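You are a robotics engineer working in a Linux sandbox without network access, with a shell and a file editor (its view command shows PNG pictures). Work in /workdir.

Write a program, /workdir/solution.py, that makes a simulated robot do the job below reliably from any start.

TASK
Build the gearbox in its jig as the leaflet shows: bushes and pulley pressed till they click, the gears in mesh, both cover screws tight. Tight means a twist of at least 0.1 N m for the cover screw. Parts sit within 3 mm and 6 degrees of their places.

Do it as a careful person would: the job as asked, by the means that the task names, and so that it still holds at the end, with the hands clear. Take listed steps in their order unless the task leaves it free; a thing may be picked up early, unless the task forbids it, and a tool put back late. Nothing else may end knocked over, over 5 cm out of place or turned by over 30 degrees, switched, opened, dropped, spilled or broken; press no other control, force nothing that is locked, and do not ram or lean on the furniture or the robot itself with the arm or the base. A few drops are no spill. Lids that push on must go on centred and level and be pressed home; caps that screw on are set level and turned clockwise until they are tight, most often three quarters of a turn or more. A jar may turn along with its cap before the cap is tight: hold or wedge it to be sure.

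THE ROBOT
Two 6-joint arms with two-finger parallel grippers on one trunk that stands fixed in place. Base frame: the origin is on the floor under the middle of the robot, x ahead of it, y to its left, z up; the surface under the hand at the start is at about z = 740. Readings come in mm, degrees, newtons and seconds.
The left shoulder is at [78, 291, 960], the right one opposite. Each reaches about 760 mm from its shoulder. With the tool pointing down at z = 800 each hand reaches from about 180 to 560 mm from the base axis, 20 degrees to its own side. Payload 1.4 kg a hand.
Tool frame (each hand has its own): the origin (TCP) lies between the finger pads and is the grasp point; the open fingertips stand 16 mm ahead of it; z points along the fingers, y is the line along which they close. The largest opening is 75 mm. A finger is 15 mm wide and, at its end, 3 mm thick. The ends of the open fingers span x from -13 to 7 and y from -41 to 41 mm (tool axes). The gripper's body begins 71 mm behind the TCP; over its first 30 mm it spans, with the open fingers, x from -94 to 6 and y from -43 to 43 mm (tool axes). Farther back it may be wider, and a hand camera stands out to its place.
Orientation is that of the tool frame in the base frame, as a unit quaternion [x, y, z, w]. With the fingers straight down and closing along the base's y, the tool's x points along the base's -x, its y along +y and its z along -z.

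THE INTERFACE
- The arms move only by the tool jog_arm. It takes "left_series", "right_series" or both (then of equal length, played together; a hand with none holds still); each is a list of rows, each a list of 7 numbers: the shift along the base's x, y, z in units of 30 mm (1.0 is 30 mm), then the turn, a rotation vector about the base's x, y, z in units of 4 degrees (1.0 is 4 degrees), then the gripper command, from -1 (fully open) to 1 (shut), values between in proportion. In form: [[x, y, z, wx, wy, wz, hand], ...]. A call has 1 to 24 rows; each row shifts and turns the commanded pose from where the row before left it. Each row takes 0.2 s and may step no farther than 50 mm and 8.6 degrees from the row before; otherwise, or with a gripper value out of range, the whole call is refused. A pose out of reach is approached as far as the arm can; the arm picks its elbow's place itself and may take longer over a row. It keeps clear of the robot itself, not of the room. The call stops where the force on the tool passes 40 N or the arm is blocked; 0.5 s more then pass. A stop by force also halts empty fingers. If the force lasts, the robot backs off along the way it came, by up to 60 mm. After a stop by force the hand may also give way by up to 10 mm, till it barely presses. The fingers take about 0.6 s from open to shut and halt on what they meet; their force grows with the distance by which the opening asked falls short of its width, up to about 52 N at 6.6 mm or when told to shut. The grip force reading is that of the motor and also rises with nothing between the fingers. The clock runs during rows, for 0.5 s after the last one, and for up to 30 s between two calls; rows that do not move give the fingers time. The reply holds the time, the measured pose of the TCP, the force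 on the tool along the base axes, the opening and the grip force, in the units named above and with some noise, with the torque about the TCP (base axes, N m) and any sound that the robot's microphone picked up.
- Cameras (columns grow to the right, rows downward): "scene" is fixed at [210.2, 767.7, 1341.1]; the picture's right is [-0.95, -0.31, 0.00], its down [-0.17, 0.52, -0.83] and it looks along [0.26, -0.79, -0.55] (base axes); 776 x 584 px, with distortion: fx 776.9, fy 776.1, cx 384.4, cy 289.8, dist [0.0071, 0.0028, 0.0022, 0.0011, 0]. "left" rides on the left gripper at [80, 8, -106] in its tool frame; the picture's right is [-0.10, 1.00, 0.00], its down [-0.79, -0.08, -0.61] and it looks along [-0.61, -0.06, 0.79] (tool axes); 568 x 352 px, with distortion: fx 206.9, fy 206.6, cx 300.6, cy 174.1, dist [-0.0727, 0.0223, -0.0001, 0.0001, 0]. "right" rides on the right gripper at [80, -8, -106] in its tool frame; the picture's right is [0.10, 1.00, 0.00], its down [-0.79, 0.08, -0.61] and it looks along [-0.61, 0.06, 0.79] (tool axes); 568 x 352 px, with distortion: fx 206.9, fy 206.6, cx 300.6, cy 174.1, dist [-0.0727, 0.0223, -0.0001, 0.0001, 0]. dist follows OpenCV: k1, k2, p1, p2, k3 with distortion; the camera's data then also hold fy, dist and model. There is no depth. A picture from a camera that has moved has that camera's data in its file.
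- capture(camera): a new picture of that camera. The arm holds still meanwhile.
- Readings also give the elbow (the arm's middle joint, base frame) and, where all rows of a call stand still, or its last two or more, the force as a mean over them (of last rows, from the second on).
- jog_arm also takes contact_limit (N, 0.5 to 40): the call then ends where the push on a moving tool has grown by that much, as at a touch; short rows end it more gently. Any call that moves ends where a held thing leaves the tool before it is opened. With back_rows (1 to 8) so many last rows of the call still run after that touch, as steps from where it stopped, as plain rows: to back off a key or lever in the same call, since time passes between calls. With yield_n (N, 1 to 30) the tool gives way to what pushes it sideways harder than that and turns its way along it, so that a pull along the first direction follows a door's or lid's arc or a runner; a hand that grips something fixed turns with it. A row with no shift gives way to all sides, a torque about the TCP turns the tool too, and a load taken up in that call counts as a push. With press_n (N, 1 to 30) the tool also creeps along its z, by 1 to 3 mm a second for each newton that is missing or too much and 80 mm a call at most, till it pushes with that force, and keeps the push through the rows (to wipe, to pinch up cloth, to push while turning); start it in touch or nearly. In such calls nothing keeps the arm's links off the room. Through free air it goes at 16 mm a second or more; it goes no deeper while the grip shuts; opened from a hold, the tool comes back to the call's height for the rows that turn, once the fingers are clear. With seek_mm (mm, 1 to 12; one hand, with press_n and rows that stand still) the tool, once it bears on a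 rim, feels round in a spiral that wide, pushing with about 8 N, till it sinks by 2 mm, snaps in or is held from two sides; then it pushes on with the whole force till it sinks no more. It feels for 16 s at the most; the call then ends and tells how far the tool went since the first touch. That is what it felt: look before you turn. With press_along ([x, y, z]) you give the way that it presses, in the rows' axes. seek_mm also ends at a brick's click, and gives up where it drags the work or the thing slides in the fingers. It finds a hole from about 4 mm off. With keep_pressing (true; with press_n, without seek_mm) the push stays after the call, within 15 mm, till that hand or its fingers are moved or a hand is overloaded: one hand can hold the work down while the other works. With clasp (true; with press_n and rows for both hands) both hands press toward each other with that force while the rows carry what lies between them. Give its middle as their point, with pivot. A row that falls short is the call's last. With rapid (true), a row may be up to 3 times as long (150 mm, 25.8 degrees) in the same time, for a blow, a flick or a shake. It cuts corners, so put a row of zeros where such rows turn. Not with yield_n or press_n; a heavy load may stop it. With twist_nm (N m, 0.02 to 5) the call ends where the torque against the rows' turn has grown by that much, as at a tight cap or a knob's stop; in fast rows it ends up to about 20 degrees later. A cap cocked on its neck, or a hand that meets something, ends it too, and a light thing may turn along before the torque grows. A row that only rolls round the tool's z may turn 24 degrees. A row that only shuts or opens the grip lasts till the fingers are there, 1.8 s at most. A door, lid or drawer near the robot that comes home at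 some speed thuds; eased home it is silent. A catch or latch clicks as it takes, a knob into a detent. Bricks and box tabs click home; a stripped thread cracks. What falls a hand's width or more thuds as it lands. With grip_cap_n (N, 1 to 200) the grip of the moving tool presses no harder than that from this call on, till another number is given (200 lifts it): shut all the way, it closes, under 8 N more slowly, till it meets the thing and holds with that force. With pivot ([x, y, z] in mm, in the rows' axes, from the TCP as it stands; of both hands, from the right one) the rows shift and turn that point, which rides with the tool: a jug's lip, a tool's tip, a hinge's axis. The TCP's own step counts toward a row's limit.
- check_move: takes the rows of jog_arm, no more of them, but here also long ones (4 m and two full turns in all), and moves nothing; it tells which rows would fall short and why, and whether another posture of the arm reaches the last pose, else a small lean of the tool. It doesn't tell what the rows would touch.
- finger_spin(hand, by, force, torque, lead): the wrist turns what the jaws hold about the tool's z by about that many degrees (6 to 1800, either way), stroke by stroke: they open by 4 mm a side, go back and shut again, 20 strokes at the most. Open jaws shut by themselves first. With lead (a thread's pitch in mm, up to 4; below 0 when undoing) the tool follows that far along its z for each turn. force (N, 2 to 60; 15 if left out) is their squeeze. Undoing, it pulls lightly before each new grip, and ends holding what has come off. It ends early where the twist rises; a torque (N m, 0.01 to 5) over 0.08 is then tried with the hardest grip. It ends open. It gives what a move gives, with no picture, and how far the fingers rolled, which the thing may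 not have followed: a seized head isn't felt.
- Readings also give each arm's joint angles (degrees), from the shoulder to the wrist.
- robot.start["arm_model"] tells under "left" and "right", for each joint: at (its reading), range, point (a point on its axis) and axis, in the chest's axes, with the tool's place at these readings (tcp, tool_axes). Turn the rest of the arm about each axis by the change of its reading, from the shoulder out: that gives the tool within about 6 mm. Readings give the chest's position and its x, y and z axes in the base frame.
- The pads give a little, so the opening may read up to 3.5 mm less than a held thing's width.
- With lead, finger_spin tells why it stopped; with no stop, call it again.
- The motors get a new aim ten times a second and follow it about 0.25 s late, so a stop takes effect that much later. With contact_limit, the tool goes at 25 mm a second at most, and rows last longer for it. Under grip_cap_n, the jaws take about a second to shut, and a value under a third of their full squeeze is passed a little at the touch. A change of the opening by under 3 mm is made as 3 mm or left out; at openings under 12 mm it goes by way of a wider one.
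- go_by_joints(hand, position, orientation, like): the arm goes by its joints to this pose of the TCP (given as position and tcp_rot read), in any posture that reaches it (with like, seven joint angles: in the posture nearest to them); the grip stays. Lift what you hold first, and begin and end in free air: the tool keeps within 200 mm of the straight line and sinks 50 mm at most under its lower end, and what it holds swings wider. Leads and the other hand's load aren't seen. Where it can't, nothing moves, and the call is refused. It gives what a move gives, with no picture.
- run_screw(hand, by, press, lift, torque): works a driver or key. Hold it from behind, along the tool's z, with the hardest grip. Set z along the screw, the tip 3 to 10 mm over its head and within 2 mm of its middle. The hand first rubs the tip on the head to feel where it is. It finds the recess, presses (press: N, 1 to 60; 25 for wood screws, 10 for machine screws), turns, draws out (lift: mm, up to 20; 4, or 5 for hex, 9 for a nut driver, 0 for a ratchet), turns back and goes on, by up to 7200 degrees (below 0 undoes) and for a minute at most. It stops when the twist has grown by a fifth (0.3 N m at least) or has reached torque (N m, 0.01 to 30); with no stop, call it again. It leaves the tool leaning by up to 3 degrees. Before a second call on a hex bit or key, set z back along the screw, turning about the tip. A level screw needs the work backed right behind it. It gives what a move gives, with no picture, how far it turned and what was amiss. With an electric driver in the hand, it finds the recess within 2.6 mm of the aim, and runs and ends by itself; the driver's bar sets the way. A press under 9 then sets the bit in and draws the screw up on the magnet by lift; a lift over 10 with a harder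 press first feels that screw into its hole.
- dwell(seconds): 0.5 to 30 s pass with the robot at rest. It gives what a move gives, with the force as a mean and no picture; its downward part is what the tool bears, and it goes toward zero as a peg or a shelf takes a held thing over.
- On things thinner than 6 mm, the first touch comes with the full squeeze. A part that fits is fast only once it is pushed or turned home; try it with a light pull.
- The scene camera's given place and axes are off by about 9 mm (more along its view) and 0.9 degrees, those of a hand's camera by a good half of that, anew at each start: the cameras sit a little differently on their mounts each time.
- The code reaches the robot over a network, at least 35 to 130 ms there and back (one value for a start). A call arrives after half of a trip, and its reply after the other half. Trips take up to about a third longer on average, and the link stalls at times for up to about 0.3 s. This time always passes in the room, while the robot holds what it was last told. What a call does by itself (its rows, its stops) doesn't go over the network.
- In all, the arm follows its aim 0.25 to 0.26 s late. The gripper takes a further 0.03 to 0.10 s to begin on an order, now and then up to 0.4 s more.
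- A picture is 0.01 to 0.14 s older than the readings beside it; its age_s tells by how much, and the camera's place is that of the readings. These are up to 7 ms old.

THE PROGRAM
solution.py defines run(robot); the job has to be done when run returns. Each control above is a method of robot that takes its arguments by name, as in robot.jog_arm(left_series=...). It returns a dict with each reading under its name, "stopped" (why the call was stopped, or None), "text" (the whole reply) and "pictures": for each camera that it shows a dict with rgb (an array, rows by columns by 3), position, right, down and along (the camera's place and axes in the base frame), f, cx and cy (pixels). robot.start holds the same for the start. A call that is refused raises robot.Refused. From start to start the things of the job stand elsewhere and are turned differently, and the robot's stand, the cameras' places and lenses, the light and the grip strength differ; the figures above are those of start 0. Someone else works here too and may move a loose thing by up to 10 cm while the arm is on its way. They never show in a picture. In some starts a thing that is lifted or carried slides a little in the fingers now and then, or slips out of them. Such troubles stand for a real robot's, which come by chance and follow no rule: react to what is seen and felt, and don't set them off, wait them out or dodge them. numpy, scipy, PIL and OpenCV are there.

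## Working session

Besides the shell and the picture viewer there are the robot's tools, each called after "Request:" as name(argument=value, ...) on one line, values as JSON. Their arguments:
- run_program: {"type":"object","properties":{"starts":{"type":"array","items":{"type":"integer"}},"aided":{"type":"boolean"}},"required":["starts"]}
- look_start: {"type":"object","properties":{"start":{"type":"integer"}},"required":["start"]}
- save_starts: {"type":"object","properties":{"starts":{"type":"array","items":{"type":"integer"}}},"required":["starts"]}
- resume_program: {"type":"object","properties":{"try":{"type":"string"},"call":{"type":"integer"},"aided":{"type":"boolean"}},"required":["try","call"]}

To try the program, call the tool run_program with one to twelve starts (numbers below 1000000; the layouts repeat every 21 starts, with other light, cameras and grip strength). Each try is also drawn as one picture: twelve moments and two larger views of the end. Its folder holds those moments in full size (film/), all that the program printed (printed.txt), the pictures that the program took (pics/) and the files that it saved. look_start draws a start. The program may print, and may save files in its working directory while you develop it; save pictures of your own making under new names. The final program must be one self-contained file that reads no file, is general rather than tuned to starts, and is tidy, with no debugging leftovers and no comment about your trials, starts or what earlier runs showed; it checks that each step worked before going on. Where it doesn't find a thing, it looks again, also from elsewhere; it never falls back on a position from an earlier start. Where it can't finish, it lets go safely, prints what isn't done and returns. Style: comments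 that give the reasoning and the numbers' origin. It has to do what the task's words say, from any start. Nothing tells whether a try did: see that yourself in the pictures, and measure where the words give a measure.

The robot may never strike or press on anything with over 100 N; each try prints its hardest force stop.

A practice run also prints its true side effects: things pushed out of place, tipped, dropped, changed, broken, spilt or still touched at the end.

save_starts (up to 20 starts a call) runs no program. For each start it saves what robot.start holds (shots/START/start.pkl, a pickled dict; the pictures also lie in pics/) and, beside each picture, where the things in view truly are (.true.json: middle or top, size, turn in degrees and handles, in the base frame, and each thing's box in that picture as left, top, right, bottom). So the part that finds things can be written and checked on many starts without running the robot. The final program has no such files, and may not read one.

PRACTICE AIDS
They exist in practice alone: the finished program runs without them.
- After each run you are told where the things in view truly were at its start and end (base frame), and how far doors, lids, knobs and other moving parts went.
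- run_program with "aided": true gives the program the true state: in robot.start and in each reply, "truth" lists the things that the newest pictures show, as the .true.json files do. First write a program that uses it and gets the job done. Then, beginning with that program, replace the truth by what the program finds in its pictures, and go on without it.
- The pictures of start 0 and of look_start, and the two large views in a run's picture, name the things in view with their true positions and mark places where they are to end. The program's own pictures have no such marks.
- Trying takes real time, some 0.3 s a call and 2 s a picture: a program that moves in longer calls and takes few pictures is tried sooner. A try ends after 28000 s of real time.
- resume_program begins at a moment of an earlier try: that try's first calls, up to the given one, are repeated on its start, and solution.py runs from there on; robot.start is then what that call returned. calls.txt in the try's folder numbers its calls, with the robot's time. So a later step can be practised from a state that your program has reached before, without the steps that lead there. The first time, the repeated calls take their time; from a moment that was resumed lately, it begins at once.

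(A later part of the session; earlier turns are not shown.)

```bash
cd /workdir && cat src/l_job.py && head -c 600 solution.py
```

```text
from k_hands import *
# ---------------------------------------------------------------- the job

class Step:
    """One part of the leaflet: its place (y from the jig's middle, foot above the bench) and how far above that it
    first meets its hole or shaft. A gear meets the teeth of its mate `mesh` mm above its place. Where the fingers
    can't follow a part right down, it is let go `drop` mm above its place."""

    def __init__(self, name, y, foot, mouth, mesh=0, teeth=0, drop=0):
        self.name, self.y, self.foot, self.mouth, self.mesh, self.teeth, self.drop = name, y, foot, mouth, mesh, teeth, drop
        self.rise = max(20, mouth - drop + (16 if name in RACK else 8))
        self.pressed = name in ("bush", "pulley")

    def goal(self, jig, height=0.0):
        return upright(*(jig + (0, self.y, self.foot + height)), 90)


# The leaflet's order, with the kit's measures.
LEAFLET = [Step("case", 0, 10, 7), Step("bush", 31.5, 12, 6), Step("bush", 0, 12, 6), Step("bush", -31.5, 12, 6),
           Step("stepped shaft", 31.5, 12, 14), Step("short shaft", 0, 12, 14), Step("black shaft", -31.5, 12, 14),
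           Step("cream gear", 0, 26, 32), Step("pinion", 31.5, 26, 46, mesh=8, teeth=12), Step("spacer", -31.5, 26, 52, drop=8),
           Step("blue gear", -31.5, 35, 43, mesh=17, teeth=30), Step("cover", 0, 36, 23),
           Step("screw", 65, 29, 30, drop=17), Step("screw", -65, 29, 30, drop=17), Step("pulley", 31.5, 60, 12)]
COVER_TOP = TABLE + 59
THREAD = 6.2            # mm that a screw's head stands proud before it is turned; the pitch is 1 mm
# N m to feel for in one stroke after another. The task asks for 0.1; a weak grip may slip before the first of these.
TWISTS = np.repeat((0.21, 0.18, 0.15, 0.135, 0.12), 3)


class Job(Hands):
    """Builds the gearbox."""

    def __init__(self, robot):
        super().__init__(robot)
        self.built = {}                     # the part that each finished step has put in

    def loose(self, name):
        return [part for part in self.parts if part.name == name and part not in self.built.values()]

    def fetch_early(self, step):
        """Bring forward the parts for a step that the growing gearbox would make hard to take."""
        earlier = LEAFLET[:LEAFLET.index(step)]
        then = [thing for thing in self.things if thing.name not in {other.name for other in earlier} - {step.name}]
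        then += [Part(other.name, other.goal(self.jig)) for other in earlier]
        for part in self.loose(step.name):
            later, failed, part.attempts = Planner(self, part, then), part.attempts, []
            cost_now, cost_later = Planner(self, part).cost_to_take(), later.cost_to_take()
            part.attempts = failed
            if cost_later == np.inf or cost_later > cost_now + 1.5:
                if cost_now == np.inf:
                    self.rake(part)
                pick, place = Planner(self, part).to_rest(step.goal(self.jig, step.drop), step.rise, later=later)
                self.tell("early", part.name, part.at, pick is not None)
                if pick:
                    self.carry(part, pick, place)
                    self.set_down(place)
                    part.attempts.clear()

    def mesh(self, arm, goal, step):
        """Lower a gear between the teeth of its mate, turning it where tooth meets tooth. Bearing on the mate
        may drag that along, so every other turn is made lifted. Gives the goal turned to suit."""
        self.lower(arm, goal, step.mesh + 2, 25)
        for number in range(14):
            # Steps of 0.38 of a tooth never come back to the same place.
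            aim = goal @ upright(0, 0, 0, wrap(0.38 * number, 1) * 360 / step.teeth)
            if arm.calibration.joints_for(aim @ inverse(arm.held_at))[1] < 0.5:
                continue
            if number % 2 == 0 < number:
                self.lower(arm, arm.held.T, 3)
                self.lower(arm, aim, step.mesh + 2)
            height = self.lower(arm, aim, step.mesh - 6)
            self.tell("mesh", number, round(height, 1), arm.force)
            if height < step.mesh - 3:
                return aim
        raise Failed(f"the {step.name} would not mesh")

    def slide_home(self, step, place):
        """Take the held part from above its place down to where it is let go."""
        arm = place.arm
        # A screw may have swivelled about its head, which its own hand's camera can't see: it is soon taken afresh.
        force, tries = (1.2, 5 if len(arm.held.attempts) < 2 else None) if step.name == "screw" else (4, None)
        goal = self.thread(arm, place.part_T, step.mouth - step.drop, force, tries)
        if step.teeth:
            goal = self.mesh(arm, goal, step)
        if step.drop or step.pressed:
            height = self.lower(arm, goal, 0, 20)
            self.tell("down", round(height, 1), arm.force)
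            # A bush runs in freely to a millimetre above its seat. Much higher, it stands on the hole's chamfer.
            if step.name == "bush" and height > 3:
                self.lower(arm, self.thread(arm, goal, step.mouth, force), 0, 20)
            return
        # A close fit binds now and then; a small twist frees it.
        for twist, depth in ((0, 3), (1, 3), (-1, 3), (2, 5), (-2, 5), (0, 7)):
            height = self.lower(arm, goal @ upright(0, 0, 0, twist), -depth, 12 if twist else 20)
            self.tell("down", twist, round(height, 1), arm.force)
            if height < 2:
                return
        # A shaft can't fall out of its bush, and may be home after all if it has slid in the fingers.
        if step.name not in RACK:
            raise Failed(f"the {step.name} sticks {height:.0f} mm above its place")

    def measure(self, part, view, expected):
        """How much of a part's outline a view shows near the pose `expected`, and how much higher it stands."""
        part.T = expected
        share = fit_thing(part, [(view, self.scene(view))], spread_of(shift=(0.4, 0.4, 3), turns=(1, 1, 0.3), lever=part.at - part.centre))
        self.tell("measure", part.name, round(share, 2), step_between(expected, part.T), self.truth(part))
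        height, part.T = part.at[2] - expected[2, 3], expected
        return share, height

    def confirm(self, arm, part, expected, highest):
        """See that a part sits at the pose `expected`, if need be from elsewhere too. It may have stuck up to `highest` mm above."""
        stuck, outward = (MATCH + 0.1, None), heading(expected[:3, 3] - BASES[arm.side])
        for aside in (None, 0, 50, -50):
            view = self.look(arm) if aside is None else self.peer(apply(expected, part.middle), 130, 45, outward + aside)
            if view:
                share, height = self.measure(part, view, expected)
                if share > MATCH and abs(height) < 2:
                    return
                for higher in np.arange(3, highest, 3) if aside is not None else ():
                    share, height = self.measure(part, view, shifted(expected, higher * UP))
                    stuck = max(stuck, (share, higher + height), key=lambda pair: pair[0])
        part.T = shifted(expected, (stuck[1] or 0) * UP)
        if stuck[1] is None:
            raise Lost(part, "is not in its place")
        raise Failed(f"the {part.name} stands {stuck[1]:.0f} mm too high")

    def insert(self, step):
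        """Put a part for this step in its place and see that it is there. Gives the part."""
        # Of like parts, one that is in the case already goes first, and one that has given trouble goes last.
        part = min(self.loose(step.name), key=lambda part: (part.at[2] < TABLE + 10) * (
            norm(part.at - step.goal(self.jig)[:3, 3]) + 150 * len(part.attempts)))
        place = self.bring(part, step.goal(self.jig, step.drop), step.rise)
        arm, part.lift = place.arm, step.rise + step.drop
        seat = shifted(place.part_T, (THREAD * (step.name == "screw") - step.drop) * UP)
        arm.heard.clear()
        try:
            self.slide_home(step, place)
        except Lost:
            # Lost right over its place, it may well have fallen into it.
            arm.line(shifted(place.T, place.rise * UP), 30, learn=0.3)
            self.confirm(arm, part, seat, step.mouth)
        except Failed:
            self.lower(arm, place.part_T, place.rise, 20)
            raise
        else:
            self.let_go(arm, seat, 12 if step.pressed else place.rise)
            if not step.pressed:
                self.confirm(arm, part, seat, step.mouth)
        if step.pressed:
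            # The pulley is pressed to both sides of its shaft.
            self.press_home(arm, part, 0 if step.name == "bush" else 12)
        return part

    def reach_for(self, screw, wide):
        """Bring the best hand over a screw's head. Gives its arm, a function for the tool's poses with the fingertips at
        some height over the cover, and the yaws of a stroke.

        No hand can stand upright over the jig, as the driver and the wrist's own roll would need, so the leaning hand
        swings about the screw. `wide` strokes need more lean; with less, more of the pads meets the flat head."""
        head, best = np.r_[screw.at[:2], COVER_TOP], (np.inf,)
        for arm, pitch in itertools.product(self.arms.values(), range(10, 56, 5)):
            yaws = heading(head - BASES[arm.side]) + np.arange(90, -91, -7.5 if wide else -5)
            poses, space = np.array([tool_over(head + 3 * UP, yaw, pitch) for yaw in yaws]), Space(arm, 18, self.obstacles(screw))
            costs = [cost if cost < np.inf and space.room(T) > 2 else np.inf for cost, T in zip(strain(arm, poses, 20), poses)]
            for first, count in itertools.product(range(len(yaws)), range(5, 24, 2) if wide else [8]):
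                if first + count <= len(yaws):
                    cost = max(costs[first:first + count]) + 48 / (count - 1) + ((pitch - (25 if wide else 5)) / 15) ** 2
                    best = min(best, (cost, arm, pitch, yaws[first:first + count]), key=lambda plan: plan[0])
        if best[0] == np.inf:
            raise Failed("no hand can turn the screw")
        _, arm, pitch, yaws = best
        self.tell("strokes", best[0], arm.side, pitch, yaws[[0, -1]])
        at = lambda height, yaw: tool_over(head + height * UP, yaw, pitch)
        self.make_room(arm)
        self.travel(arm, at(20, yaws[0]), 18)
        return arm, at, yaws

    def stroke(self, arm, poses, bearing, twist, slack=1.6):
        """Take a screw's head at the first of the tool's poses, or up to `slack` mm higher, the fingertips `bearing` on the
        cover with some force. Turn it through the other poses, or till the `twist` is reached, which the robot
        reckons about the axis of the first row. Gives the turns made and how the stroke ended."""
        arm.settle(shifted(poses[0], 2 * UP), 1, 1.5, 3)
        arm.line(poses[0], 8)
        if bearing:
            arm.push(bearing, rows=2)
        miss, start, end = step_between(poses[0], arm.T), arm.T, "missed"
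        if norm(miss[:2]) < 2.6 and miss[2] < slack:
            arm.jog([], 0, rest=4)
            if 8.4 < arm.opening < 11:
                reply = arm.follow([arm.calibration.joints_for(T)[0] for T in poses[1:]], bearing=bearing, twist_nm=float(twist))
                end = "slipped off" if arm.opening < 8.2 else "twist" if "torque" in (reply["stopped"] or "") else "free"
        turns = -step_between(start, arm.T)[5] / 360
        self.tell("stroke", miss[:3], arm.opening, arm.droop, round(turns * 360), end, twist)
        self.tell("grip", arm.reply.get(arm.side + "_grasp_force"))
        arm.set_opening(18)
        gone = np.argmin([norm(step_between(arm.T, T)[3:]) for T in poses])
        back = [shifted(poses[gone], 3.5 * UP)] + [shifted(T, 3.5 * UP) for T in poses[gone:0:-1]] + [shifted(poses[0], 2 * UP)]
        arm.follow([arm.calibration.joints_for(T)[0] for T in back], learn=0.2)
        return turns, end

    def run_down(self, screw, seat):
        """Turn a screw in wide strokes till its head meets the cover."""
        proud, halts = screw.at[2] - seat[2, 3], 0
        screw.T = seat
        arm, at, yaws = self.reach_for(screw, wide=True)
        end = None
        for number in range(int(12 * 360 / (yaws[0] - yaws[-1]))):
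            if number % 3 == 0 or end != "free":
                share, higher = self.measure(screw, self.look(arm), shifted(seat, max(proud, 0) * UP))
                # The count of turns is finer than the picture, unless the screw has not followed.
                if share > MATCH and abs(higher) > 2:
                    proud = np.clip(max(proud, 0) + higher, 0, THREAD)
            # The pads reach down past the head, and press the screw into its thread at first.
            height = max(proud - 2.5, 0.3)
            poses = [at(height, yaws[0])] + [at(height - (1 if proud > 5 else 0.3), yaw) for yaw in yaws[1:]]
            turns, end = self.stroke(arm, poses, 1.5 * (proud < 2), 0.15, max(proud + 1 - height, 1.6))
            proud, halts = proud - turns, halts + (end in ("twist", "slipped off"))
            if proud < -2 or end in ("twist", "slipped off") and (proud < 1.2 or halts > 3):
                return arm.line(at(20, yaws[0]), 30, learn=0.3)
        raise Failed("the screw does not run down")

    def tighten(self, screw, seat):
        """Turn a seated screw in short strokes till it has twice withstood clearly more twist than is asked for. The pads
        slip on the head at 0.15 to 0.6 N m, far short of stripping the thread, so a stroke that slips does no harm."""
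        screw.T = seat
        arm, at, yaws = self.reach_for(screw, wide=False)
        ends = []
        for twist in TWISTS:
            self.measure(screw, self.look(arm), seat)
            ends.append(self.stroke(arm, [at(0.3, yaws[0])] + [at(0, yaw) for yaw in yaws[1:]], 3, twist)[1])
            if ends.count("twist") == 2:
                arm.line(at(12, yaws[0]), 30, learn=0.3)
                return self.confirm(arm, screw, seat, THREAD + 3)
        raise Failed("the screw does not get tight")

    def do(self, step):
        """One step of the leaflet. A screw that is in its hole already is only tightened."""
        started = [part for part in self.loose(step.name) if step.name == "screw" and lean(part.T) < 45
                   and norm(part.at - step.goal(self.jig)[:3, 3]) < THREAD + 2]
        part = started[0] if started else self.insert(step)
        if step.name == "screw":
            self.run_down(part, step.goal(self.jig))
            self.tighten(part, step.goal(self.jig))
        if step.name == "case":
            self.landmarks.append(part)
        self.built[step] = part

    def leave(self):
        """Put down whatever is held and take the hands away."""
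        for arm in self.arms.values():
            try:
                self.free_hands()
                self.park(arm)
            except Failed as trouble:
                print(f"While clearing away: {trouble}.")
                if arm.held:
                    arm.line(shifted(arm.T, (TABLE - arm.held.at[2]) * UP), 20, contact_limit=6)
                    self.let_go(arm, arm.held.T, 40)

    def build(self):
        try:
            self.survey()
            self.tell("found", *(f"\n  {part.name} {self.truth(part)}" for part in self.parts))
            for step in LEAFLET:
                if step.name not in RACK:
                    self.persist(self.fetch_early, step)
            for step in LEAFLET:
                self.persist(self.do, step)
            print("The gearbox is built.")
        except (Failed, self.robot.Refused) as trouble:
            print(f"Gave up: {trouble}. Not done:", ", ".join(step.name for step in LEAFLET if step not in self.built))
        if self.fixtures:
            self.leave()


def run(robot):
    Job(robot).build()
"""Builds the gearbox in its jig.

The hand cameras find the jig and the parts by fitting models of their outlines to the pictures. The same pictures
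teach each arm how far its true pose is from its readings. A planner picks the hand, the grip and the lean that reach
both a part and its place. Each part is felt into its place and then checked: by sight, by its click, or by its twist.
"""
import functools
import itertools

import cv2
import numpy as np
from scipy.spatial import ConvexHull
from scipy.spatial.distance import cdist
from scipy.spatial.transform import Rotation
```

```bash
cd /workdir && cat src/i_survey.py src/j_plan.py
```

```text
from h_cell import *
# ---------------------------------------------------------------- finding the jig and the parts

# The loose parts in the order in which they are sought, the plainest first: how many there are, their
# materials, the height at which they show best, and their least width and their area at that height.
KIT = {"case": (1, [BLACK], 13, 30, 8500), "cover": (1, [GLASS], 11, 30, 8500), "blue gear": (1, [BLUE], 4, 22, 1740),
       "cream gear": (1, [CREAM], 4, 22, 1740), "pulley": (1, [RED], 7, 15, 800), "spacer": (1, [RED], 4.5, 4, 150),
       "pinion": (1, [BRASS], 5, 9, 330), "bush": (3, [BRASS], 7, 4, 160), "screw": (2, [STEEL, WHITE], 3.5, 3, 180)}
OUR_SIDE = np.array([(-233, -312), (175, 311)])     # from the jig: just inside the bench's edges, the leaflet and the other kit
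MATCH = 0.45                                        # a part's outline matches by 0.6 to 0.9 where it lies, and under 0.3 elsewhere


class Survey(Cell):
    """Finds the jig, calibrates the arms on it, and finds the parts."""

    def glimpses(self):
        """Pictures that may show the jig, each with the doubt of its camera's pose."""
        scene_doubt, hand_doubt = spread_of(shift=(12, 12, 12), turns=(1, 1, 1)), spread_of(shift=(25, 25, 10), turns=(3, 3, 3))
        yield View(self.robot.start["pictures"]["scene"]), scene_doubt
        for side, y in (("left", 110), ("right", -110)):
            self.make_room(self.arms[side])
            self.travel(self.arms[side], pose((380, y, 1030), tool_axes(0, 25)))
            yield self.picture(side), hand_doubt
            yield self.picture("scene"), scene_doubt

    def find_jig(self):
        for view, spread in self.glimpses():
            found = fixtures(Chart((300, -400), (800, 400)).plate(view))
            landmarks = [found[name] for name in ("jig", "rack", "holder")]
            swing_view(view, landmarks, list(found.values()), 1.4)
            matched, expected = fit_view(view, landmarks, lambda: list(found.values()), view.given, spread, 7)[2:]
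            self.tell("jig", found["jig"].at, matched, expected)
            if matched > max(150, 0.5 * expected):
                self.fixtures, self.landmarks = found, landmarks
                self.parts = [Part(name, pose(self.jig + at)) for name, (at, _) in RACK.items()]
                self.keep_off = [Thing("parts", [box(*OUR_SIDE.T, (0, 27), UNKNOWN)], pose(self.jig))]
                return
        raise Failed("the jig is not to be seen")

    def calibrate(self, arm):
        """Look at the jig in unlike postures till the arm's errors are known. Gives the views."""
        self.make_room(arm)
        outward, views, fingers = 1 if arm.side == "left" else -1, [], 0
        # Each: how far to the arm's side of the jig to aim, from how far, the hand's pitch and its yaw from the arm's plane.
        postures = ((0, 320, 10, 0), (40, 250, -10, 0), (60, 220, 25, -50), (0, 200, 25, 50), (20, 190, 0, -100),
                    (0, 180, 40, 0), (-40, 190, -20, 40), (0, 170, 10, 0))
        for number, (aside, distance, pitch, yaw) in enumerate(postures * 2):
            if len(views) >= 7 and number >= len(postures) and fingers >= 2:
                return views
            target, space = self.jig + (-20, aside * outward, 10), self.space(arm, 75)
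            for farther, flatter in itertools.product((0, 30, 60), range(0, 41, 8)):
                R = tool_axes(heading(target - BASES[arm.side]) + yaw * outward, pitch + flatter)
                T = pose(target - R @ (camera_mount(arm.side)[:3, 3] + (distance + farther) * unit(np.array([-0.25, 0, 1]))), R)
                opening = (75, 0)[number % 2]
                if arm.calibration.joints_for(T)[1] > 3 and space.room(T) > (25, 25, 18, 13)[min(len(views), 3)] \
                        and space.route(T) is not None:
                    self.travel(arm, T, opening)
                    view = self.look(arm)
                    views += [view] * (view.matched > 0)
                    fingers += self.sight_fingers(arm, view)
                    break
        if len(views) < 5 or not fingers:
            raise Failed(f"the {arm.side} camera does not make out the jig and its own fingers")
        return views

    def fit_outline(self, part, sightings, doubt=0.0, known=None, sag=0.0):
        """Match a part on the bench to its outline in some views, searching `doubt` mm around first.
        It is expected at the pose `known`, and the cameras' height may be off by `sag` mm.
        Gives the share of the outline that matches."""
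        if doubt:
            seek_thing(part, sightings, disc(doubt), np.arange(-3, 4) * 50 / part.reach if part.oblong else (0,))
        spread = spread_of(shift=(1.4, 1.4, sag), turns=(sag / 4, sag / 4, 3 * part.oblong), lever=part.at - part.centre)
        return fit_thing(part, sightings, spread, known)

    def find_leaflet(self, views):
        """The leaflet stands close behind the parts, so the hands have to know where."""
        standing = self.landmarks + self.parts
        chart = Chart(self.jig[:2] + (70, -310), self.jig[:2] + (230, 300))
        x, y, yaw = chart.foot_of_sheet({view: view.open_to(standing + view.hands) for view in views}, 420)
        self.tell("leaflet", x - self.jig[0], y - self.jig[1], yaw)
        self.fixtures["leaflet"] = Thing("leaflet", [sheet(-1, -215, 215)], upright(x, y, TABLE, yaw))

    def trials(self, name, patch, floor):
        """The poses in which a part could make this patch on a chart."""
        middle = patch.mean(0)
        yaw = heading(np.linalg.eigh(np.cov(patch.T))[1][:, 1])
        if name == "screw":
            return [lying(name, *middle, way, 19) for way in (yaw, yaw + 180)]
        poses = [upright(*middle, floor, yaw)]
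        if floor > TABLE:
            poses.append(upright(*middle, floor - 5))       # in one of the case's holes, but not yet pressed
        if name == "bush" and (self.missing or floor > TABLE):
            poses += [lying(name, *middle, way, 7.5, floor) for way in range(0, 360, 30)]
        return poses

    def search(self, name, chart, masks, floor=TABLE):
        """The places on a chart where the views show a part of this kind, the best match first."""
        materials, height, thinnest, area = KIT[name][1:]
        found = []
        patches = [patch for patch in chart.patches(chart.shares(masks, floor - TABLE + height, materials), thinnest)
                   if 0.35 < len(patch) * chart.STEP ** 2 / area < 3]
        for patch in patches[:12]:
            middle = np.r_[patch.mean(0), floor + height]
            pixels = {view: view.project(middle)[0] for view in masks}
            views = [view for view, pixel in pixels.items() if view.shows(pixel, 8) and masks[view][int(pixel[1]), int(pixel[0])]]
            views = sorted(views, key=lambda view: norm(view.eye - middle) / view.focal[0])[:3]
            parts = [Part(name, T) for T in self.trials(name, patch, floor)]
            shares = [self.fit_outline(part, [(view, self.things + view.hands + [part]) for view in views], 9 if part.reach > 40 else 4)
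                      for part in parts]
            self.tell("candidate", name, middle, round(len(patch) * chart.STEP ** 2 / area, 2), len(views), np.array(shares))
            found.append((max(shares), parts[np.argmax(shares)]))
        return [part for share, part in sorted(found, key=lambda pair: -pair[0]) if share > MATCH]

    def find_in(self, views, wanted, low, high):
        """Add the parts named in `wanted` that the views show between two corners. Gives the names still wanted."""
        standing = [thing for name, thing in self.fixtures.items() if name != "bench"]
        masks = {view: view.open_to(standing + view.hands) for view in views}
        chart, wanted = Chart(low, high), list(wanted)
        for part, view in itertools.product(self.parts, views):
            view.cover_up(masks[view], part)
        for name in [name for name in KIT if name in wanted]:
            for part in self.search(name, chart, masks):
                if name in wanted and all(gap_to(part.centre[None], other)[0] > 2 for other in self.parts):
                    wanted.remove(name)
                    self.parts.append(part)
                    for view in views:
                        view.cover_up(masks[view], part)
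        return wanted

    def sweep(self, distance, aside):
        """Views that together cover our side of the bench, each turned `aside` from the arm's plane."""
        views = []
        for side, spots in (("left", ((-150, 60), (-150, 220), (50, 220), (100, 60))),
                            ("right", ((-150, -90), (-110, -250), (70, -230), (100, -70)))):
            for spot in spots:
                target = self.jig + (*spot, 0)
                views.append(self.peer(target, distance, 65, heading(target - BASES[side]) + aside, self.arms[side]))
        return [view for view in views if view]

    def find_parts(self, wanted, views=None):
        """Look over the bench, again and from elsewhere if need be, till all the wanted parts are found."""
        for distance, aside in ((230, 0), (180, 45), (180, -45), (160, 0)):
            wanted, views = self.find_in(views or self.sweep(distance, aside), wanted, *(self.jig[:2] + OUR_SIDE)), None
            if not wanted:
                return
        raise Failed("not to be found: " + ", ".join(wanted))

    def survey(self):
        self.find_jig()
        views = self.calibrate(self.arms["right"]) + self.calibrate(self.arms["left"])
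        for view in views:
            view.T = self.arms[view.side].calibration.expect(view.joints, view.play)[0]
        views += self.sweep(230, 0)
        self.find_leaflet(views)
        self.find_parts([name for name, (count, *_) in KIT.items() for _ in range(count)], views)
        self.keep_off = []
from i_survey import *
# ---------------------------------------------------------------- choosing grasps

# For each part: the width where it is held, and how far above its foot the fingers end, as a rule and at most.
HOLDS = {"case": (59.0, 11.0, 14), "cover": (59.0, 6.0, 14), "bush": (14.1, 7.3, 10), "stepped shaft": (8.0, 32.0, 38),
         "short shaft": (8.0, 30.0, 36), "black shaft": (8.0, 34.0, 50), "cream gear": (20.5, 12.0, 19),
         "pinion": (13.5, 12.0, 20), "spacer": (14.0, 2.0, 5), "blue gear": (16.2, 9.0, 12.5), "pulley": (32.0, 1.5, 9),
         "screw": (9.6, 1.2, 2.5), "driver": (28.0, 70.0, 76)}
PITCHES = range(-50, 61, 5)
FLAT_PITCHES = (-60, -55, 65, 70, 75)       # for an arm that would otherwise fall short with the cover or the driver


def tool_over(point, yaw, pitch):
    """The tool's pose at which the fingers reach down to `point`, the pads' ends right above it."""
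    R = tool_axes(yaw, pitch)
    # A fingertip's two corners are rounded by 3 mm about these points.
    lowest = min(R[2] @ corner for corner in ((4, 0, 13), (-3.8, 0, 13))) - 3
    middle = R @ (np.interp(pitch, (-45, -15, 0, 15, 45), (-8, -2.5, 0, 1.5, 2.5)), 0, 12)
    return pose(np.asarray(point) - [middle[0], middle[1], lowest], R)


class Grip:
    """A way to hold a part: the tool's pose in the part's frame, the width between the pads, the gap
    beside each pad as the hand comes down, and a cost for what makes it less sure than the best.
    Where the hand comes down at another pose, `askew`, the part swivels into line as the fingers shut."""

    def __init__(self, T, width, cost, slack=5.0, askew=None):
        self.T, self.width, self.cost, self.slack = T, width, cost, slack
        self.pitch = np.degrees(np.arctan2(T[0, 2], -T[2, 2]))
        self.approach = T if askew is None else askew


@functools.cache
def grips(name, makeshift=False):
    """The ways to hold a part. Makeshift ones only serve to fetch it out of a tight or far place."""
    # The finger's edges slope evenly, and the camera sees best, at a pitch of about 15 degrees.
    slant = lambda pitch: ((pitch - 15) / 35) ** 2 + 4 * (pitch in FLAT_PITCHES)
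    pitches = [*PITCHES, *FLAT_PITCHES * (name in ("cover", "driver"))]
    if name in ("case", "cover"):
        across = [Grip(tool_over((x, 0, height), 0, pitch), 59.0, slant(pitch) / 2 + (x / 30) ** 2 + extra)
                  for pitch in pitches for x in range(-60, 61, 15)
                  for height, extra in ((HOLDS[name][1], 0), (14, 1), (10, 0.5))[:1 + (pitch > 45) + 2 * (pitch in FLAT_PITCHES)]]
        by_end_wall = [Grip(tool_over((65 * end, 0, 11), 90, pitch), 14.0, 2 + slant(pitch)) for pitch in PITCHES for end in (-1, 1)]
        return across + by_end_wall if name == "case" else across
    variants = [(0, 0, 5)] + makeshift * [(0, 0, 2.5), (-4, 0, 2.5), (4, 0, 2.5), (0, 1, 2.5), (-4, 1, 2.5), (4, 1, 2.5)]
    width, height, highest = HOLDS[name]
    found = []
    for pitch, (aside, high, slack) in itertools.product(pitches, variants):
        cost = slant(pitch) + abs(aside) / 2 + 2 * high + (5 - slack) / 2
        if name == "screw":
            # Standing a screw up adds 85 degrees to the pitch, so it is best taken at -30. One that lies
            # badly can be fetched by its two ends, or by its shank, which needs room to swivel.
            cost = (cost if makeshift else ((pitch + 30) / 12) ** 2) / 2
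            over = lambda along, above, yaw: inverse(lying(name, 0, 0, 0, along)) @ tool_over((0, 0, TABLE + above), yaw, pitch)
            found += [Grip(over(31.5 + aside / 2, (height, highest)[high], yaw), width, cost, slack) for yaw in (0, 180)]
            if makeshift and not aside and not high:
                found += [Grip(over(16.7, 0.8, yaw), 33.4, cost + 2, slack) for yaw in (90, 270)]
            if makeshift and slack == 5:
                found += [Grip(over(13, 0.8, yaw), 4.8, cost + 2 + abs(skew) / 30, 3.5 + 20 * abs(np.sin(np.radians(skew))),
                               over(13, 0.8, yaw + skew)) for yaw in (0, 180) for skew in (-58, -44, -30, -15, 0, 15, 30, 44, 58)]
        elif pitch >= -25:
            found.append(Grip(tool_over((aside, 0, (height, highest)[high]), 0, pitch), width, cost, slack))
    return found


@functools.cache
def fallen_grips(makeshift):
    """The ways to hold a bush that lies on its side. To stand it up the hand swings through a quarter turn, and only from
    a pitch of -40 to one of 50 does it clear the bench. The makeshift ones fetch it to where there is room for that."""
    if not makeshift:
        return [Grip(tool_over((-4, 0, 3), 0, pitch), 14.1, 1.0) for pitch in (48, 50, 52)]
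    over = lambda yaw, skew, aside, pitch: (inverse(lying("bush", 0, 0, 0, 7 if yaw % 180 else 9.7))
                                            @ upright(0, 0, TABLE, yaw + skew) @ tool_over((aside, 0, 3), 0, pitch))
    choices = itertools.product((0, 90, 180, 270), (0, -25, 25), (0, -4, 4), range(-20, 41, 10), (5, 2.5))
    return [Grip(over(yaw, 0, aside, pitch), 14.1, ((pitch - 15) / 35) ** 2 + abs(aside) / 2 + abs(skew) / 12 + (5 - slack) / 2,
                 slack + abs(skew) / 16, over(yaw, skew, aside, pitch)) for yaw, skew, aside, pitch, slack in choices]


def likenesses(name, T):
    """The poses in which a part at T looks the same and can be held in the same way."""
    step = 180 if name in ("case", "cover") else 360 if lean(T) > 45 else 10
    return np.array([T @ upright(0, 0, 0, yaw) for yaw in range(0, 360, step)])


class Stop:
    """A pose at which a hand takes or leaves a part, coming straight down by `rise` mm."""

    def __init__(self, planner, arm, part_T, grip, taking, rise, least):
        self.part, self.things, self.arm, self.part_T, self.grip = planner.part, planner.things, arm, part_T, grip
        self.T, self.taking, self.rise, self.least = part_T @ (grip.approach if taking else grip.T), taking, rise, least
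        self.opening = min(75, grip.width + 2 * (grip.slack if taking else 3))

    def room(self):
        space = Space(self.arm, self.opening, self.things)
        # The fingertips come close to whatever the part stands on, so the lowest pose counts less.
        room = space.room(self.T)
        room = room + 8 if room > 0 else -1
        for height in (5, *np.arange(15, self.rise + 6, 12)) if room > 0 else ():
            room = min(room, space.room(shifted(self.T, height * UP)))
        return room

    def hidden(self):
        """Whether something stands between the hand's camera and the part."""
        eye, middle = apply(self.T, self.arm.calibration.mount[:3, 3]) + 7 * UP, apply(self.part_T, self.part.middle)
        return cast(eye, unit(middle - eye)[None], self.things)[0][0] < norm(middle - eye)

    def has_way_out(self):
        space = Space(self.arm, self.opening, self.things, apply(inverse(self.grip.T), self.part.skin))
        return space.way_out(shifted(self.T, self.rise * UP)) is not None

    @property
    def cost(self):
        return np.inf if self.room < 1.0 else self.least + 6 / self.room + 1.5 * (self.taking and self.hidden)


def strain(arm, T, rise):
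    """How awkward tool poses are for the arm: a nearly stretched arm is unsteady, and a wrist far
    round leaves no room to correct."""
    both = np.array([T, T])
    both[1, :, 2, 3] += rise
    joints, spare = joints_for(arm.side, inverse(arm.calibration.base) @ both, arm.calibration.make_up)
    joints = joints - arm.calibration.values[0]
    spare = np.minimum(spare + 1.5, np.minimum(joints - LOWEST, HIGHEST - joints).min(-1)).min(0)
    return np.where(spare < 2, np.inf, 12 / np.maximum(spare, 2) + (joints[0, :, 4] / 70) ** 2 + (joints[0, :, 5] / 130) ** 2)


def cheapest(candidates):
    """The best of some stops, without working out the room of those that can't win."""
    best, lowest = None, np.inf
    for stop in candidates:
        if stop.least + 0.8 >= lowest:
            break
        if stop.cost < lowest and stop.has_way_out:
            best, lowest = stop, stop.cost
    return best


class Planner:
    """Works out how to bring one part to its place: in one go, or by way of a rest on the bench,
    where it is taken again with another grip or by the other hand."""

    def __init__(self, cell, part, things=None):
        self.cell, self.part, self.known = cell, part, {}
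        self.things = [thing for thing in things or cell.things if thing is not part]

    def grips(self, makeshift=False):
        return fallen_grips(makeshift) if self.part.fallen else grips(self.part.name, makeshift)

    def stops(self, arm, grip, T, rise=None):
        """The reachable stops, the least awkward first, for leaving the part at T from `rise` mm above,
        or else for taking it there."""
        key = arm.side, id(grip), T.tobytes(), rise
            poses, taking = likenesses(self.part.name, T), rise is None
            rise = self.part.lift if taking else rise
            tools = poses @ (grip.approach if taking else grip.T)
            least = strain(arm, tools, rise)
            if self.part.name == "bush" and not taking and T[2, 3] > TABLE + 10:
                # A flatter hand can't see into the case and lets the bush tip over; a steeper one presses it poorly.
                least += 1.1 * max(grip.pitch - 40, 0) + 0.5 * max(25 - grip.pitch, 0)
            for other, tried in self.part.attempts if taking else ():
                least += 3 * (other is arm) * (np.abs(tools - tried)[:, :3, :3].max((1, 2)) < 0.25)
            self.known[key] = [Stop(self, arm, poses[n], grip, taking, rise, least[n]) for n in np.argsort(least) if least[n] < np.inf]

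    def ways_to_take(self, T, makeshift=True):
        """The stops at which the part can be taken at T, one for each arm and grip, roughly the best first."""
        choices = [self.stops(arm, grip, T) for arm in self.cell.arms.values() for grip in self.grips(makeshift)]
        return filter(None, map(cheapest, sorted(filter(None, choices), key=lambda stops: stops[0].grip.cost + stops[0].least)))

    def cost_to_take(self):
        return min((stop.grip.cost + stop.cost for stop in itertools.islice(self.ways_to_take(self.part.T), 12)), default=np.inf)

    def leg(self, start, goal, rise, limit=np.inf, ways=None):
        """The best way to take the part at `start` and leave it at `goal`: its cost and the two stops.
        `ways` may list the pairs of an arm and a grip to choose from."""
        pairs = []
        for arm, grip in itertools.product(self.cell.arms.values(), self.grips()) if ways is None else ways:
            picks = self.stops(arm, grip, start)
            places = picks and self.stops(arm, grip, goal, rise)
            if places:
                pairs.append((grip.cost + picks[0].least + places[0].least, grip, picks, places))
        best = limit, None, None
        for least, grip, picks, places in sorted(pairs, key=lambda pair: pair[0]):
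            if least + 1.5 >= best[0]:
                break
            place = cheapest(places)
            pick = place and cheapest(picks)
            if pick and grip.cost + pick.cost + place.cost < best[0]:
                best = grip.cost + pick.cost + place.cost, pick, place
        return best

    def rests(self):
        """Free places on the bench for the part, those with most room and nearest to an arm first."""
        name, jig = self.part.name, self.cell.jig
        spots = jig + np.array(list(itertools.product(range(-205, 60, 15), range(-165, 290, 15), [0])))
        others = [thing for thing in self.things if thing.name != "bench"]
        room = np.min([gap_to(spots + 5 * UP, thing, 90) for thing in others], axis=0)
        out = np.min([norm((spots - base)[:, :2]) for base in BASES.values()], axis=0)
        rank, chosen = np.maximum(np.abs(out - 390), 40) / 4 - np.minimum(room, 70), []
        for n in np.argsort(rank):
            if room[n] > min(self.part.reach, 30) + 12 and all(norm(spots[n] - other) > 50 for other in chosen):
                chosen.append(spots[n])
        lies = name == "screw" or self.part.fallen
        for spot in chosen[:14]:
            for yaw in range(0, 360, 30) if lies else range(0, 180, 15) if self.part.oblong else [0]:
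                T = lying(name, *spot[:2], yaw, 0.6 * self.part.high[2]) if lies else upright(*spot, yaw)
                skin = apply(T, self.part.skin)
                if (skin[:, :2] > jig[:2] - [225, 900]).all() and skin[:, 1].max() < jig[1] + 300 \
                        and min(gap_to(skin, thing).min() for thing in others) > 10:
                    yield T

    def to_rest(self, goal, rise, limit=np.inf, later=None):
        """The two stops of a carry to a rest from which `goal` is reached at a cost under `limit`.
        `later` is the planner for the bench as it will be by then."""
        best, ways = (None, None), [(stop.arm, stop.grip) for stop in itertools.islice(self.ways_to_take(self.part.T), 60)]
        for rest in self.rests() if ways else ():
            onward = (later or self).leg(rest, goal, rise, limit - 2)
            if onward[1]:
                cost, pick, place = self.leg(self.part.T, rest, 15, limit - onward[0], ways)
                if pick:
                    limit, best = cost + onward[0], (pick, place)
        return best

    def first_leg(self, goal, rise):
        """The two stops of the first carry toward `goal`, if there is one, and whether that ends at the goal."""
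        cost, pick, place = self.leg(self.part.T, goal, rise)
        # A rest on the way costs time and one more grasp, and a shaft won't stand on the bench.
        if cost > 10 and self.part.name not in RACK:
            detour = self.to_rest(goal, rise, cost - 6)
            if detour[0]:
                return *detour, False
        return pick, place, True

    def raking(self, driver, hook):
        """How to drag the part, with the driver's tip set down at the point `hook`, to where it is easily taken:
        the stops at which the driver is taken and set down, and the way of the drag."""
        others, ends = [thing for thing in self.things if thing.name not in ("bench", "driver")], []
        skin = apply(self.part.T, self.part.skin)
        for way in circle(np.radians(np.arange(0, 360, 15))):
            for length in range(10, 141, 10):
                if min(gap_to(skin + length * way, thing).min() for thing in others) < 3 + length / 25:
                    break
                pick = length % 20 == 0 and next(self.ways_to_take(shifted(self.part.T, length * way), False), None)
                if pick:
                    ends.append((pick.cost + 20 / pick.room + length / 40, length * way))
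        tool = Planner(self.cell, driver, self.things)
        for _, drag in sorted(ends, key=lambda end: end[0]):
            for pick in tool.ways_to_take(driver.T, False):
                for place in tool.stops(pick.arm, pick.grip, pose(hook), self.part.high[2] + 10)[:8]:
                    end = Stop(tool, pick.arm, shifted(place.part_T, drag), pick.grip, False, place.rise, 0)
                    if strain(pick.arm, end.T[None], end.rise)[0] < np.inf and min(place.room, end.room) > 12:
                        return pick, place, drag
        raise Failed(f"no hand can take the {self.part.name}")
```

```bash
cd /workdir && cmp solution.py final_036.py && echo same; ls runs | tail -8; grep -nE "^(=====|LOST|FAILED|found in|found again|locate|hidden|SPOIL|candidate)" runs/038_start3/log.txt | cut -c1-230 | tail -70
```

```text
same
036_start110
036_start111
037_start100
037_start101
038_start100
038_start101
038_start3
038_start5
24:===== case l y-95 p20 at[346. 268. 768.] room16.0 least1.0 -> l y-90 p20 at[548.  92. 778.] room16.0 least1.0 #49 t94 cpu39
26:locate case 0.9 [-0.4 -0.2 -0.3  0.   0.   0.1] 211
27:locate case 0.86 [-0.2  0.1 -0.3 -0.1  0.  -0. ] 204
37:===== bush l y-13 p35 at[636. 137. 763.] room12.6 least0.4 -> l y-10 p35 at[542. 121. 775.] room6.6 least0.2 #77 t163 cpu41
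38:locate bush 0.84 [-0.2 -0.4 -0.   0.  -0.  -0. ] 265
39:locate bush 0.93 [ 0.3  0.1 -0.1 -0.   0.   0. ] 304
44:SPOIL lay [550.5 108.5 758. ]
45:FAILED there is no clear way for the left arm #99 t211 cpu44
46:===== aside bush l y10 p35 at[395. 373. 761.] room10.5 least0.4 #99 t211 cpu44
51:===== bush l y-45 p35 at[614.  18. 763.] room8.1 least1.0 -> l y-10 p35 at[542. 121. 775.] room6.6 least0.2 #109 t225 cpu45
52:locate bush 0.82 [ 0.1  0.1 -0.1  0.  -0.  -0. ] 350
53:locate bush 0.85 [-0.   0.   0.2 -0.   0.  -0. ] 351
66:===== bush l y-36 p35 at[537. -39. 763.] room12.6 least0.3 -> l y-10 p35 at[542.  90. 775.] room6.6 least0.2 #138 t265 cpu47
67:locate bush 0.0 [0. 0. 0. 0. 0. 0.] 538
68:LOST the bush is no longer where it was #140 t268 cpu47
70:found again bush [541.  -41.6 740. ] true [ 595. -108.  747.] tilt 90 yaw -71.0 | err [-0.6  0.1  0. ] lean 90.0
71:===== bush r y16 p40 at[ 590. -113.  759.] room4.3 least0.2 -> r y59 p40 at[412.  64. 759.] room8.4 least0.2 #147 t283 cpu50
72:locate bush 0.68 [ 0.7  0.3 -0.1  0.  -0.   0.5] 328
74:locate bush 0.73 [-0.5 -0.2 -0.  -0.   0.  -0.1] 348
75:locate bush 0.8 [ 0.2  0.1  0.4  0.  -0.  -0. ] 368
83:===== bush l y-120 p-38 at[413.  66. 759.] room5.4 least0.8 -> l y-59 p52 at[337. 249. 757.] room8.2 least1.3 #173 t326 cpu54
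84:locate bush 0.35 [ 0.1  0.5 -0.   0.  -0.  -0. ] 416
85:LOST the bush is no longer where it was #176 t336 cpu54
88:found again bush [421.7  81.3 740. ] true [411.  77. 747.] tilt 90 yaw -30.0 | err [0.3 0.5 0. ] lean 90.0
89:===== bush l y-116 p-38 at[414.  67. 759.] room6.8 least3.9 -> l y-59 p52 at[337. 249. 757.] room8.2 least1.3 #183 t346 cpu56
90:locate bush 0.4 [ 3.  -0.2 -0.   0.  -0.  -1.9] 416
91:LOST the bush is no longer where it was #185 t351 cpu56
93:found again bush [421.9  82.7 740. ] true [411.  77. 747.] tilt 90 yaw -30.0 | err [0.4 0.1 0. ] lean 90.0
94:===== bush l y-121 p-38 at[413.  67. 759.] room4.0 least6.8 -> l y-59 p52 at[337. 249. 757.] room8.2 least1.3 #191 t360 cpu59
95:locate bush 0.43 [-0.9 -0.2 -0.   0.  -0.   0.4] 410
96:LOST the bush is no longer where it was #193 t365 cpu59
98:found again bush [422.6  82.  740. ] true [411.  77. 747.] tilt 90 yaw -30.0 | err [-0.3  0.1  0. ] lean 90.0
99:===== bush l y10 p25 at[399. 373. 764.] room12.4 least0.3 -> l y-30 p25 at[545.  91. 776.] room6.4 least0.2 #199 t374 cpu60
100:locate bush 0.78 [-0.7 -0.4 -0.2  0.  -0.   0. ] 208
101:locate bush 0.87 [ 0.2  0.3 -0.1 -0.  -0.  -0. ] 205
106:SPOIL stand
110:LOST the bush was spoilt #218 t398 cpu62
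112:found in case [ 7.1 -4.3 18. ] 0.0 true [547.  86. 765.] tilt 0 yaw -81.0 | err [ 0.1 -0.3  0. ] lean 0.0
113:===== bush l y-30 p35 at[550.  87. 781.] room3.9 least0.2 -> l y-10 p35 at[542.  90. 775.] room6.6 least0.2 #226 t410 cpu65
114:locate bush 0.79 [ 0.2 -0.2 -0.  -0.   0.  -0. ] 609
115:locate bush 0.85 [ 0.1 -0.1  0.  -0.  -0.   0. ] 659
128:===== bush l y-24 p10 at[417.  77. 759.] room8.0 least0.2 -> l y0 p10 at[341. 300. 759.] room8.0 least0.4 #254 t452 cpu68
129:locate bush 0.59 [ 0.9  0.4 -0.   0.  -0.  -3.9] 343
130:locate bush 0.59 [-0.3  0.1  0.  -0.   0.   1.7] 322
137:===== bush l y-90 p-38 at[342. 290. 759.] room8.1 least0.6 -> l y0 p52 at[406. 374. 757.] room8.2 least0.7 #271 t474 cpu69
139:locate bush 0.46 [-0.7 -1.1 -0.   0.  -0.   0.2] 70
140:locate bush 0.53 [ 0.7 -0.   0.  -0.   0.  -1. ] 43
147:===== bush l y10 p25 at[414. 373. 764.] room12.4 least0.3 -> l y-30 p25 at[545.  59. 776.] room6.4 least0.3 #292 t504 cpu71
148:locate bush 0.81 [ 0.6  0.7  0.1  0.  -0.  -0. ] 199
149:locate bush 0.84 [-0.2  0.4 -0.1 -0.   0.  -0. ] 177
154:SPOIL lay [402.5 374.  740. ]
156:LOST the bush was spoilt #310 t529 cpu72
158:found again bush [402.5 374.  740. ] true [400. 372. 747.] tilt 90 yaw 75.0 | err [-0.3  0.4  0. ] lean 90.0
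159:===== bush l y-14 p10 at[409. 371. 759.] room8.0 least0.2 -> l y59 p10 at[343. 299. 759.] room8.0 least0.5 #316 t538 cpu74
160:locate bush 0.69 [ 0.  -0.3 -0.1 -0.  -0.  -1. ] 226
161:locate bush 0.68 [-0.2 -0.2 -0.  -0.  -0.   1.9] 207
168:===== bush l y59 p-40 at[347. 307. 759.] room8.0 least0.7 -> l y-10 p50 at[391. 376. 757.] room8.2 least0.8 #333 t561 cpu76
169:locate bush 0.56 [-0.5  1.  -0.1  0.  -0.  -1. ] 146
170:locate bush 0.58 [ 0.2 -0.1  0.   0.  -0.   0.9] 98
178:===== bush l y-10 p25 at[399. 375. 764.] room12.4 least0.3 -> l y-30 p25 at[545.  59. 776.] room6.4 least0.3 #354 t588 cpu77
179:locate bush 0.85 [ 0.1  0.5 -0.2 -0.  -0.  -0. ] 289
180:locate bush 0.87 [ 0.   0.1 -0.  -0.   0.  -0. ] 271
```

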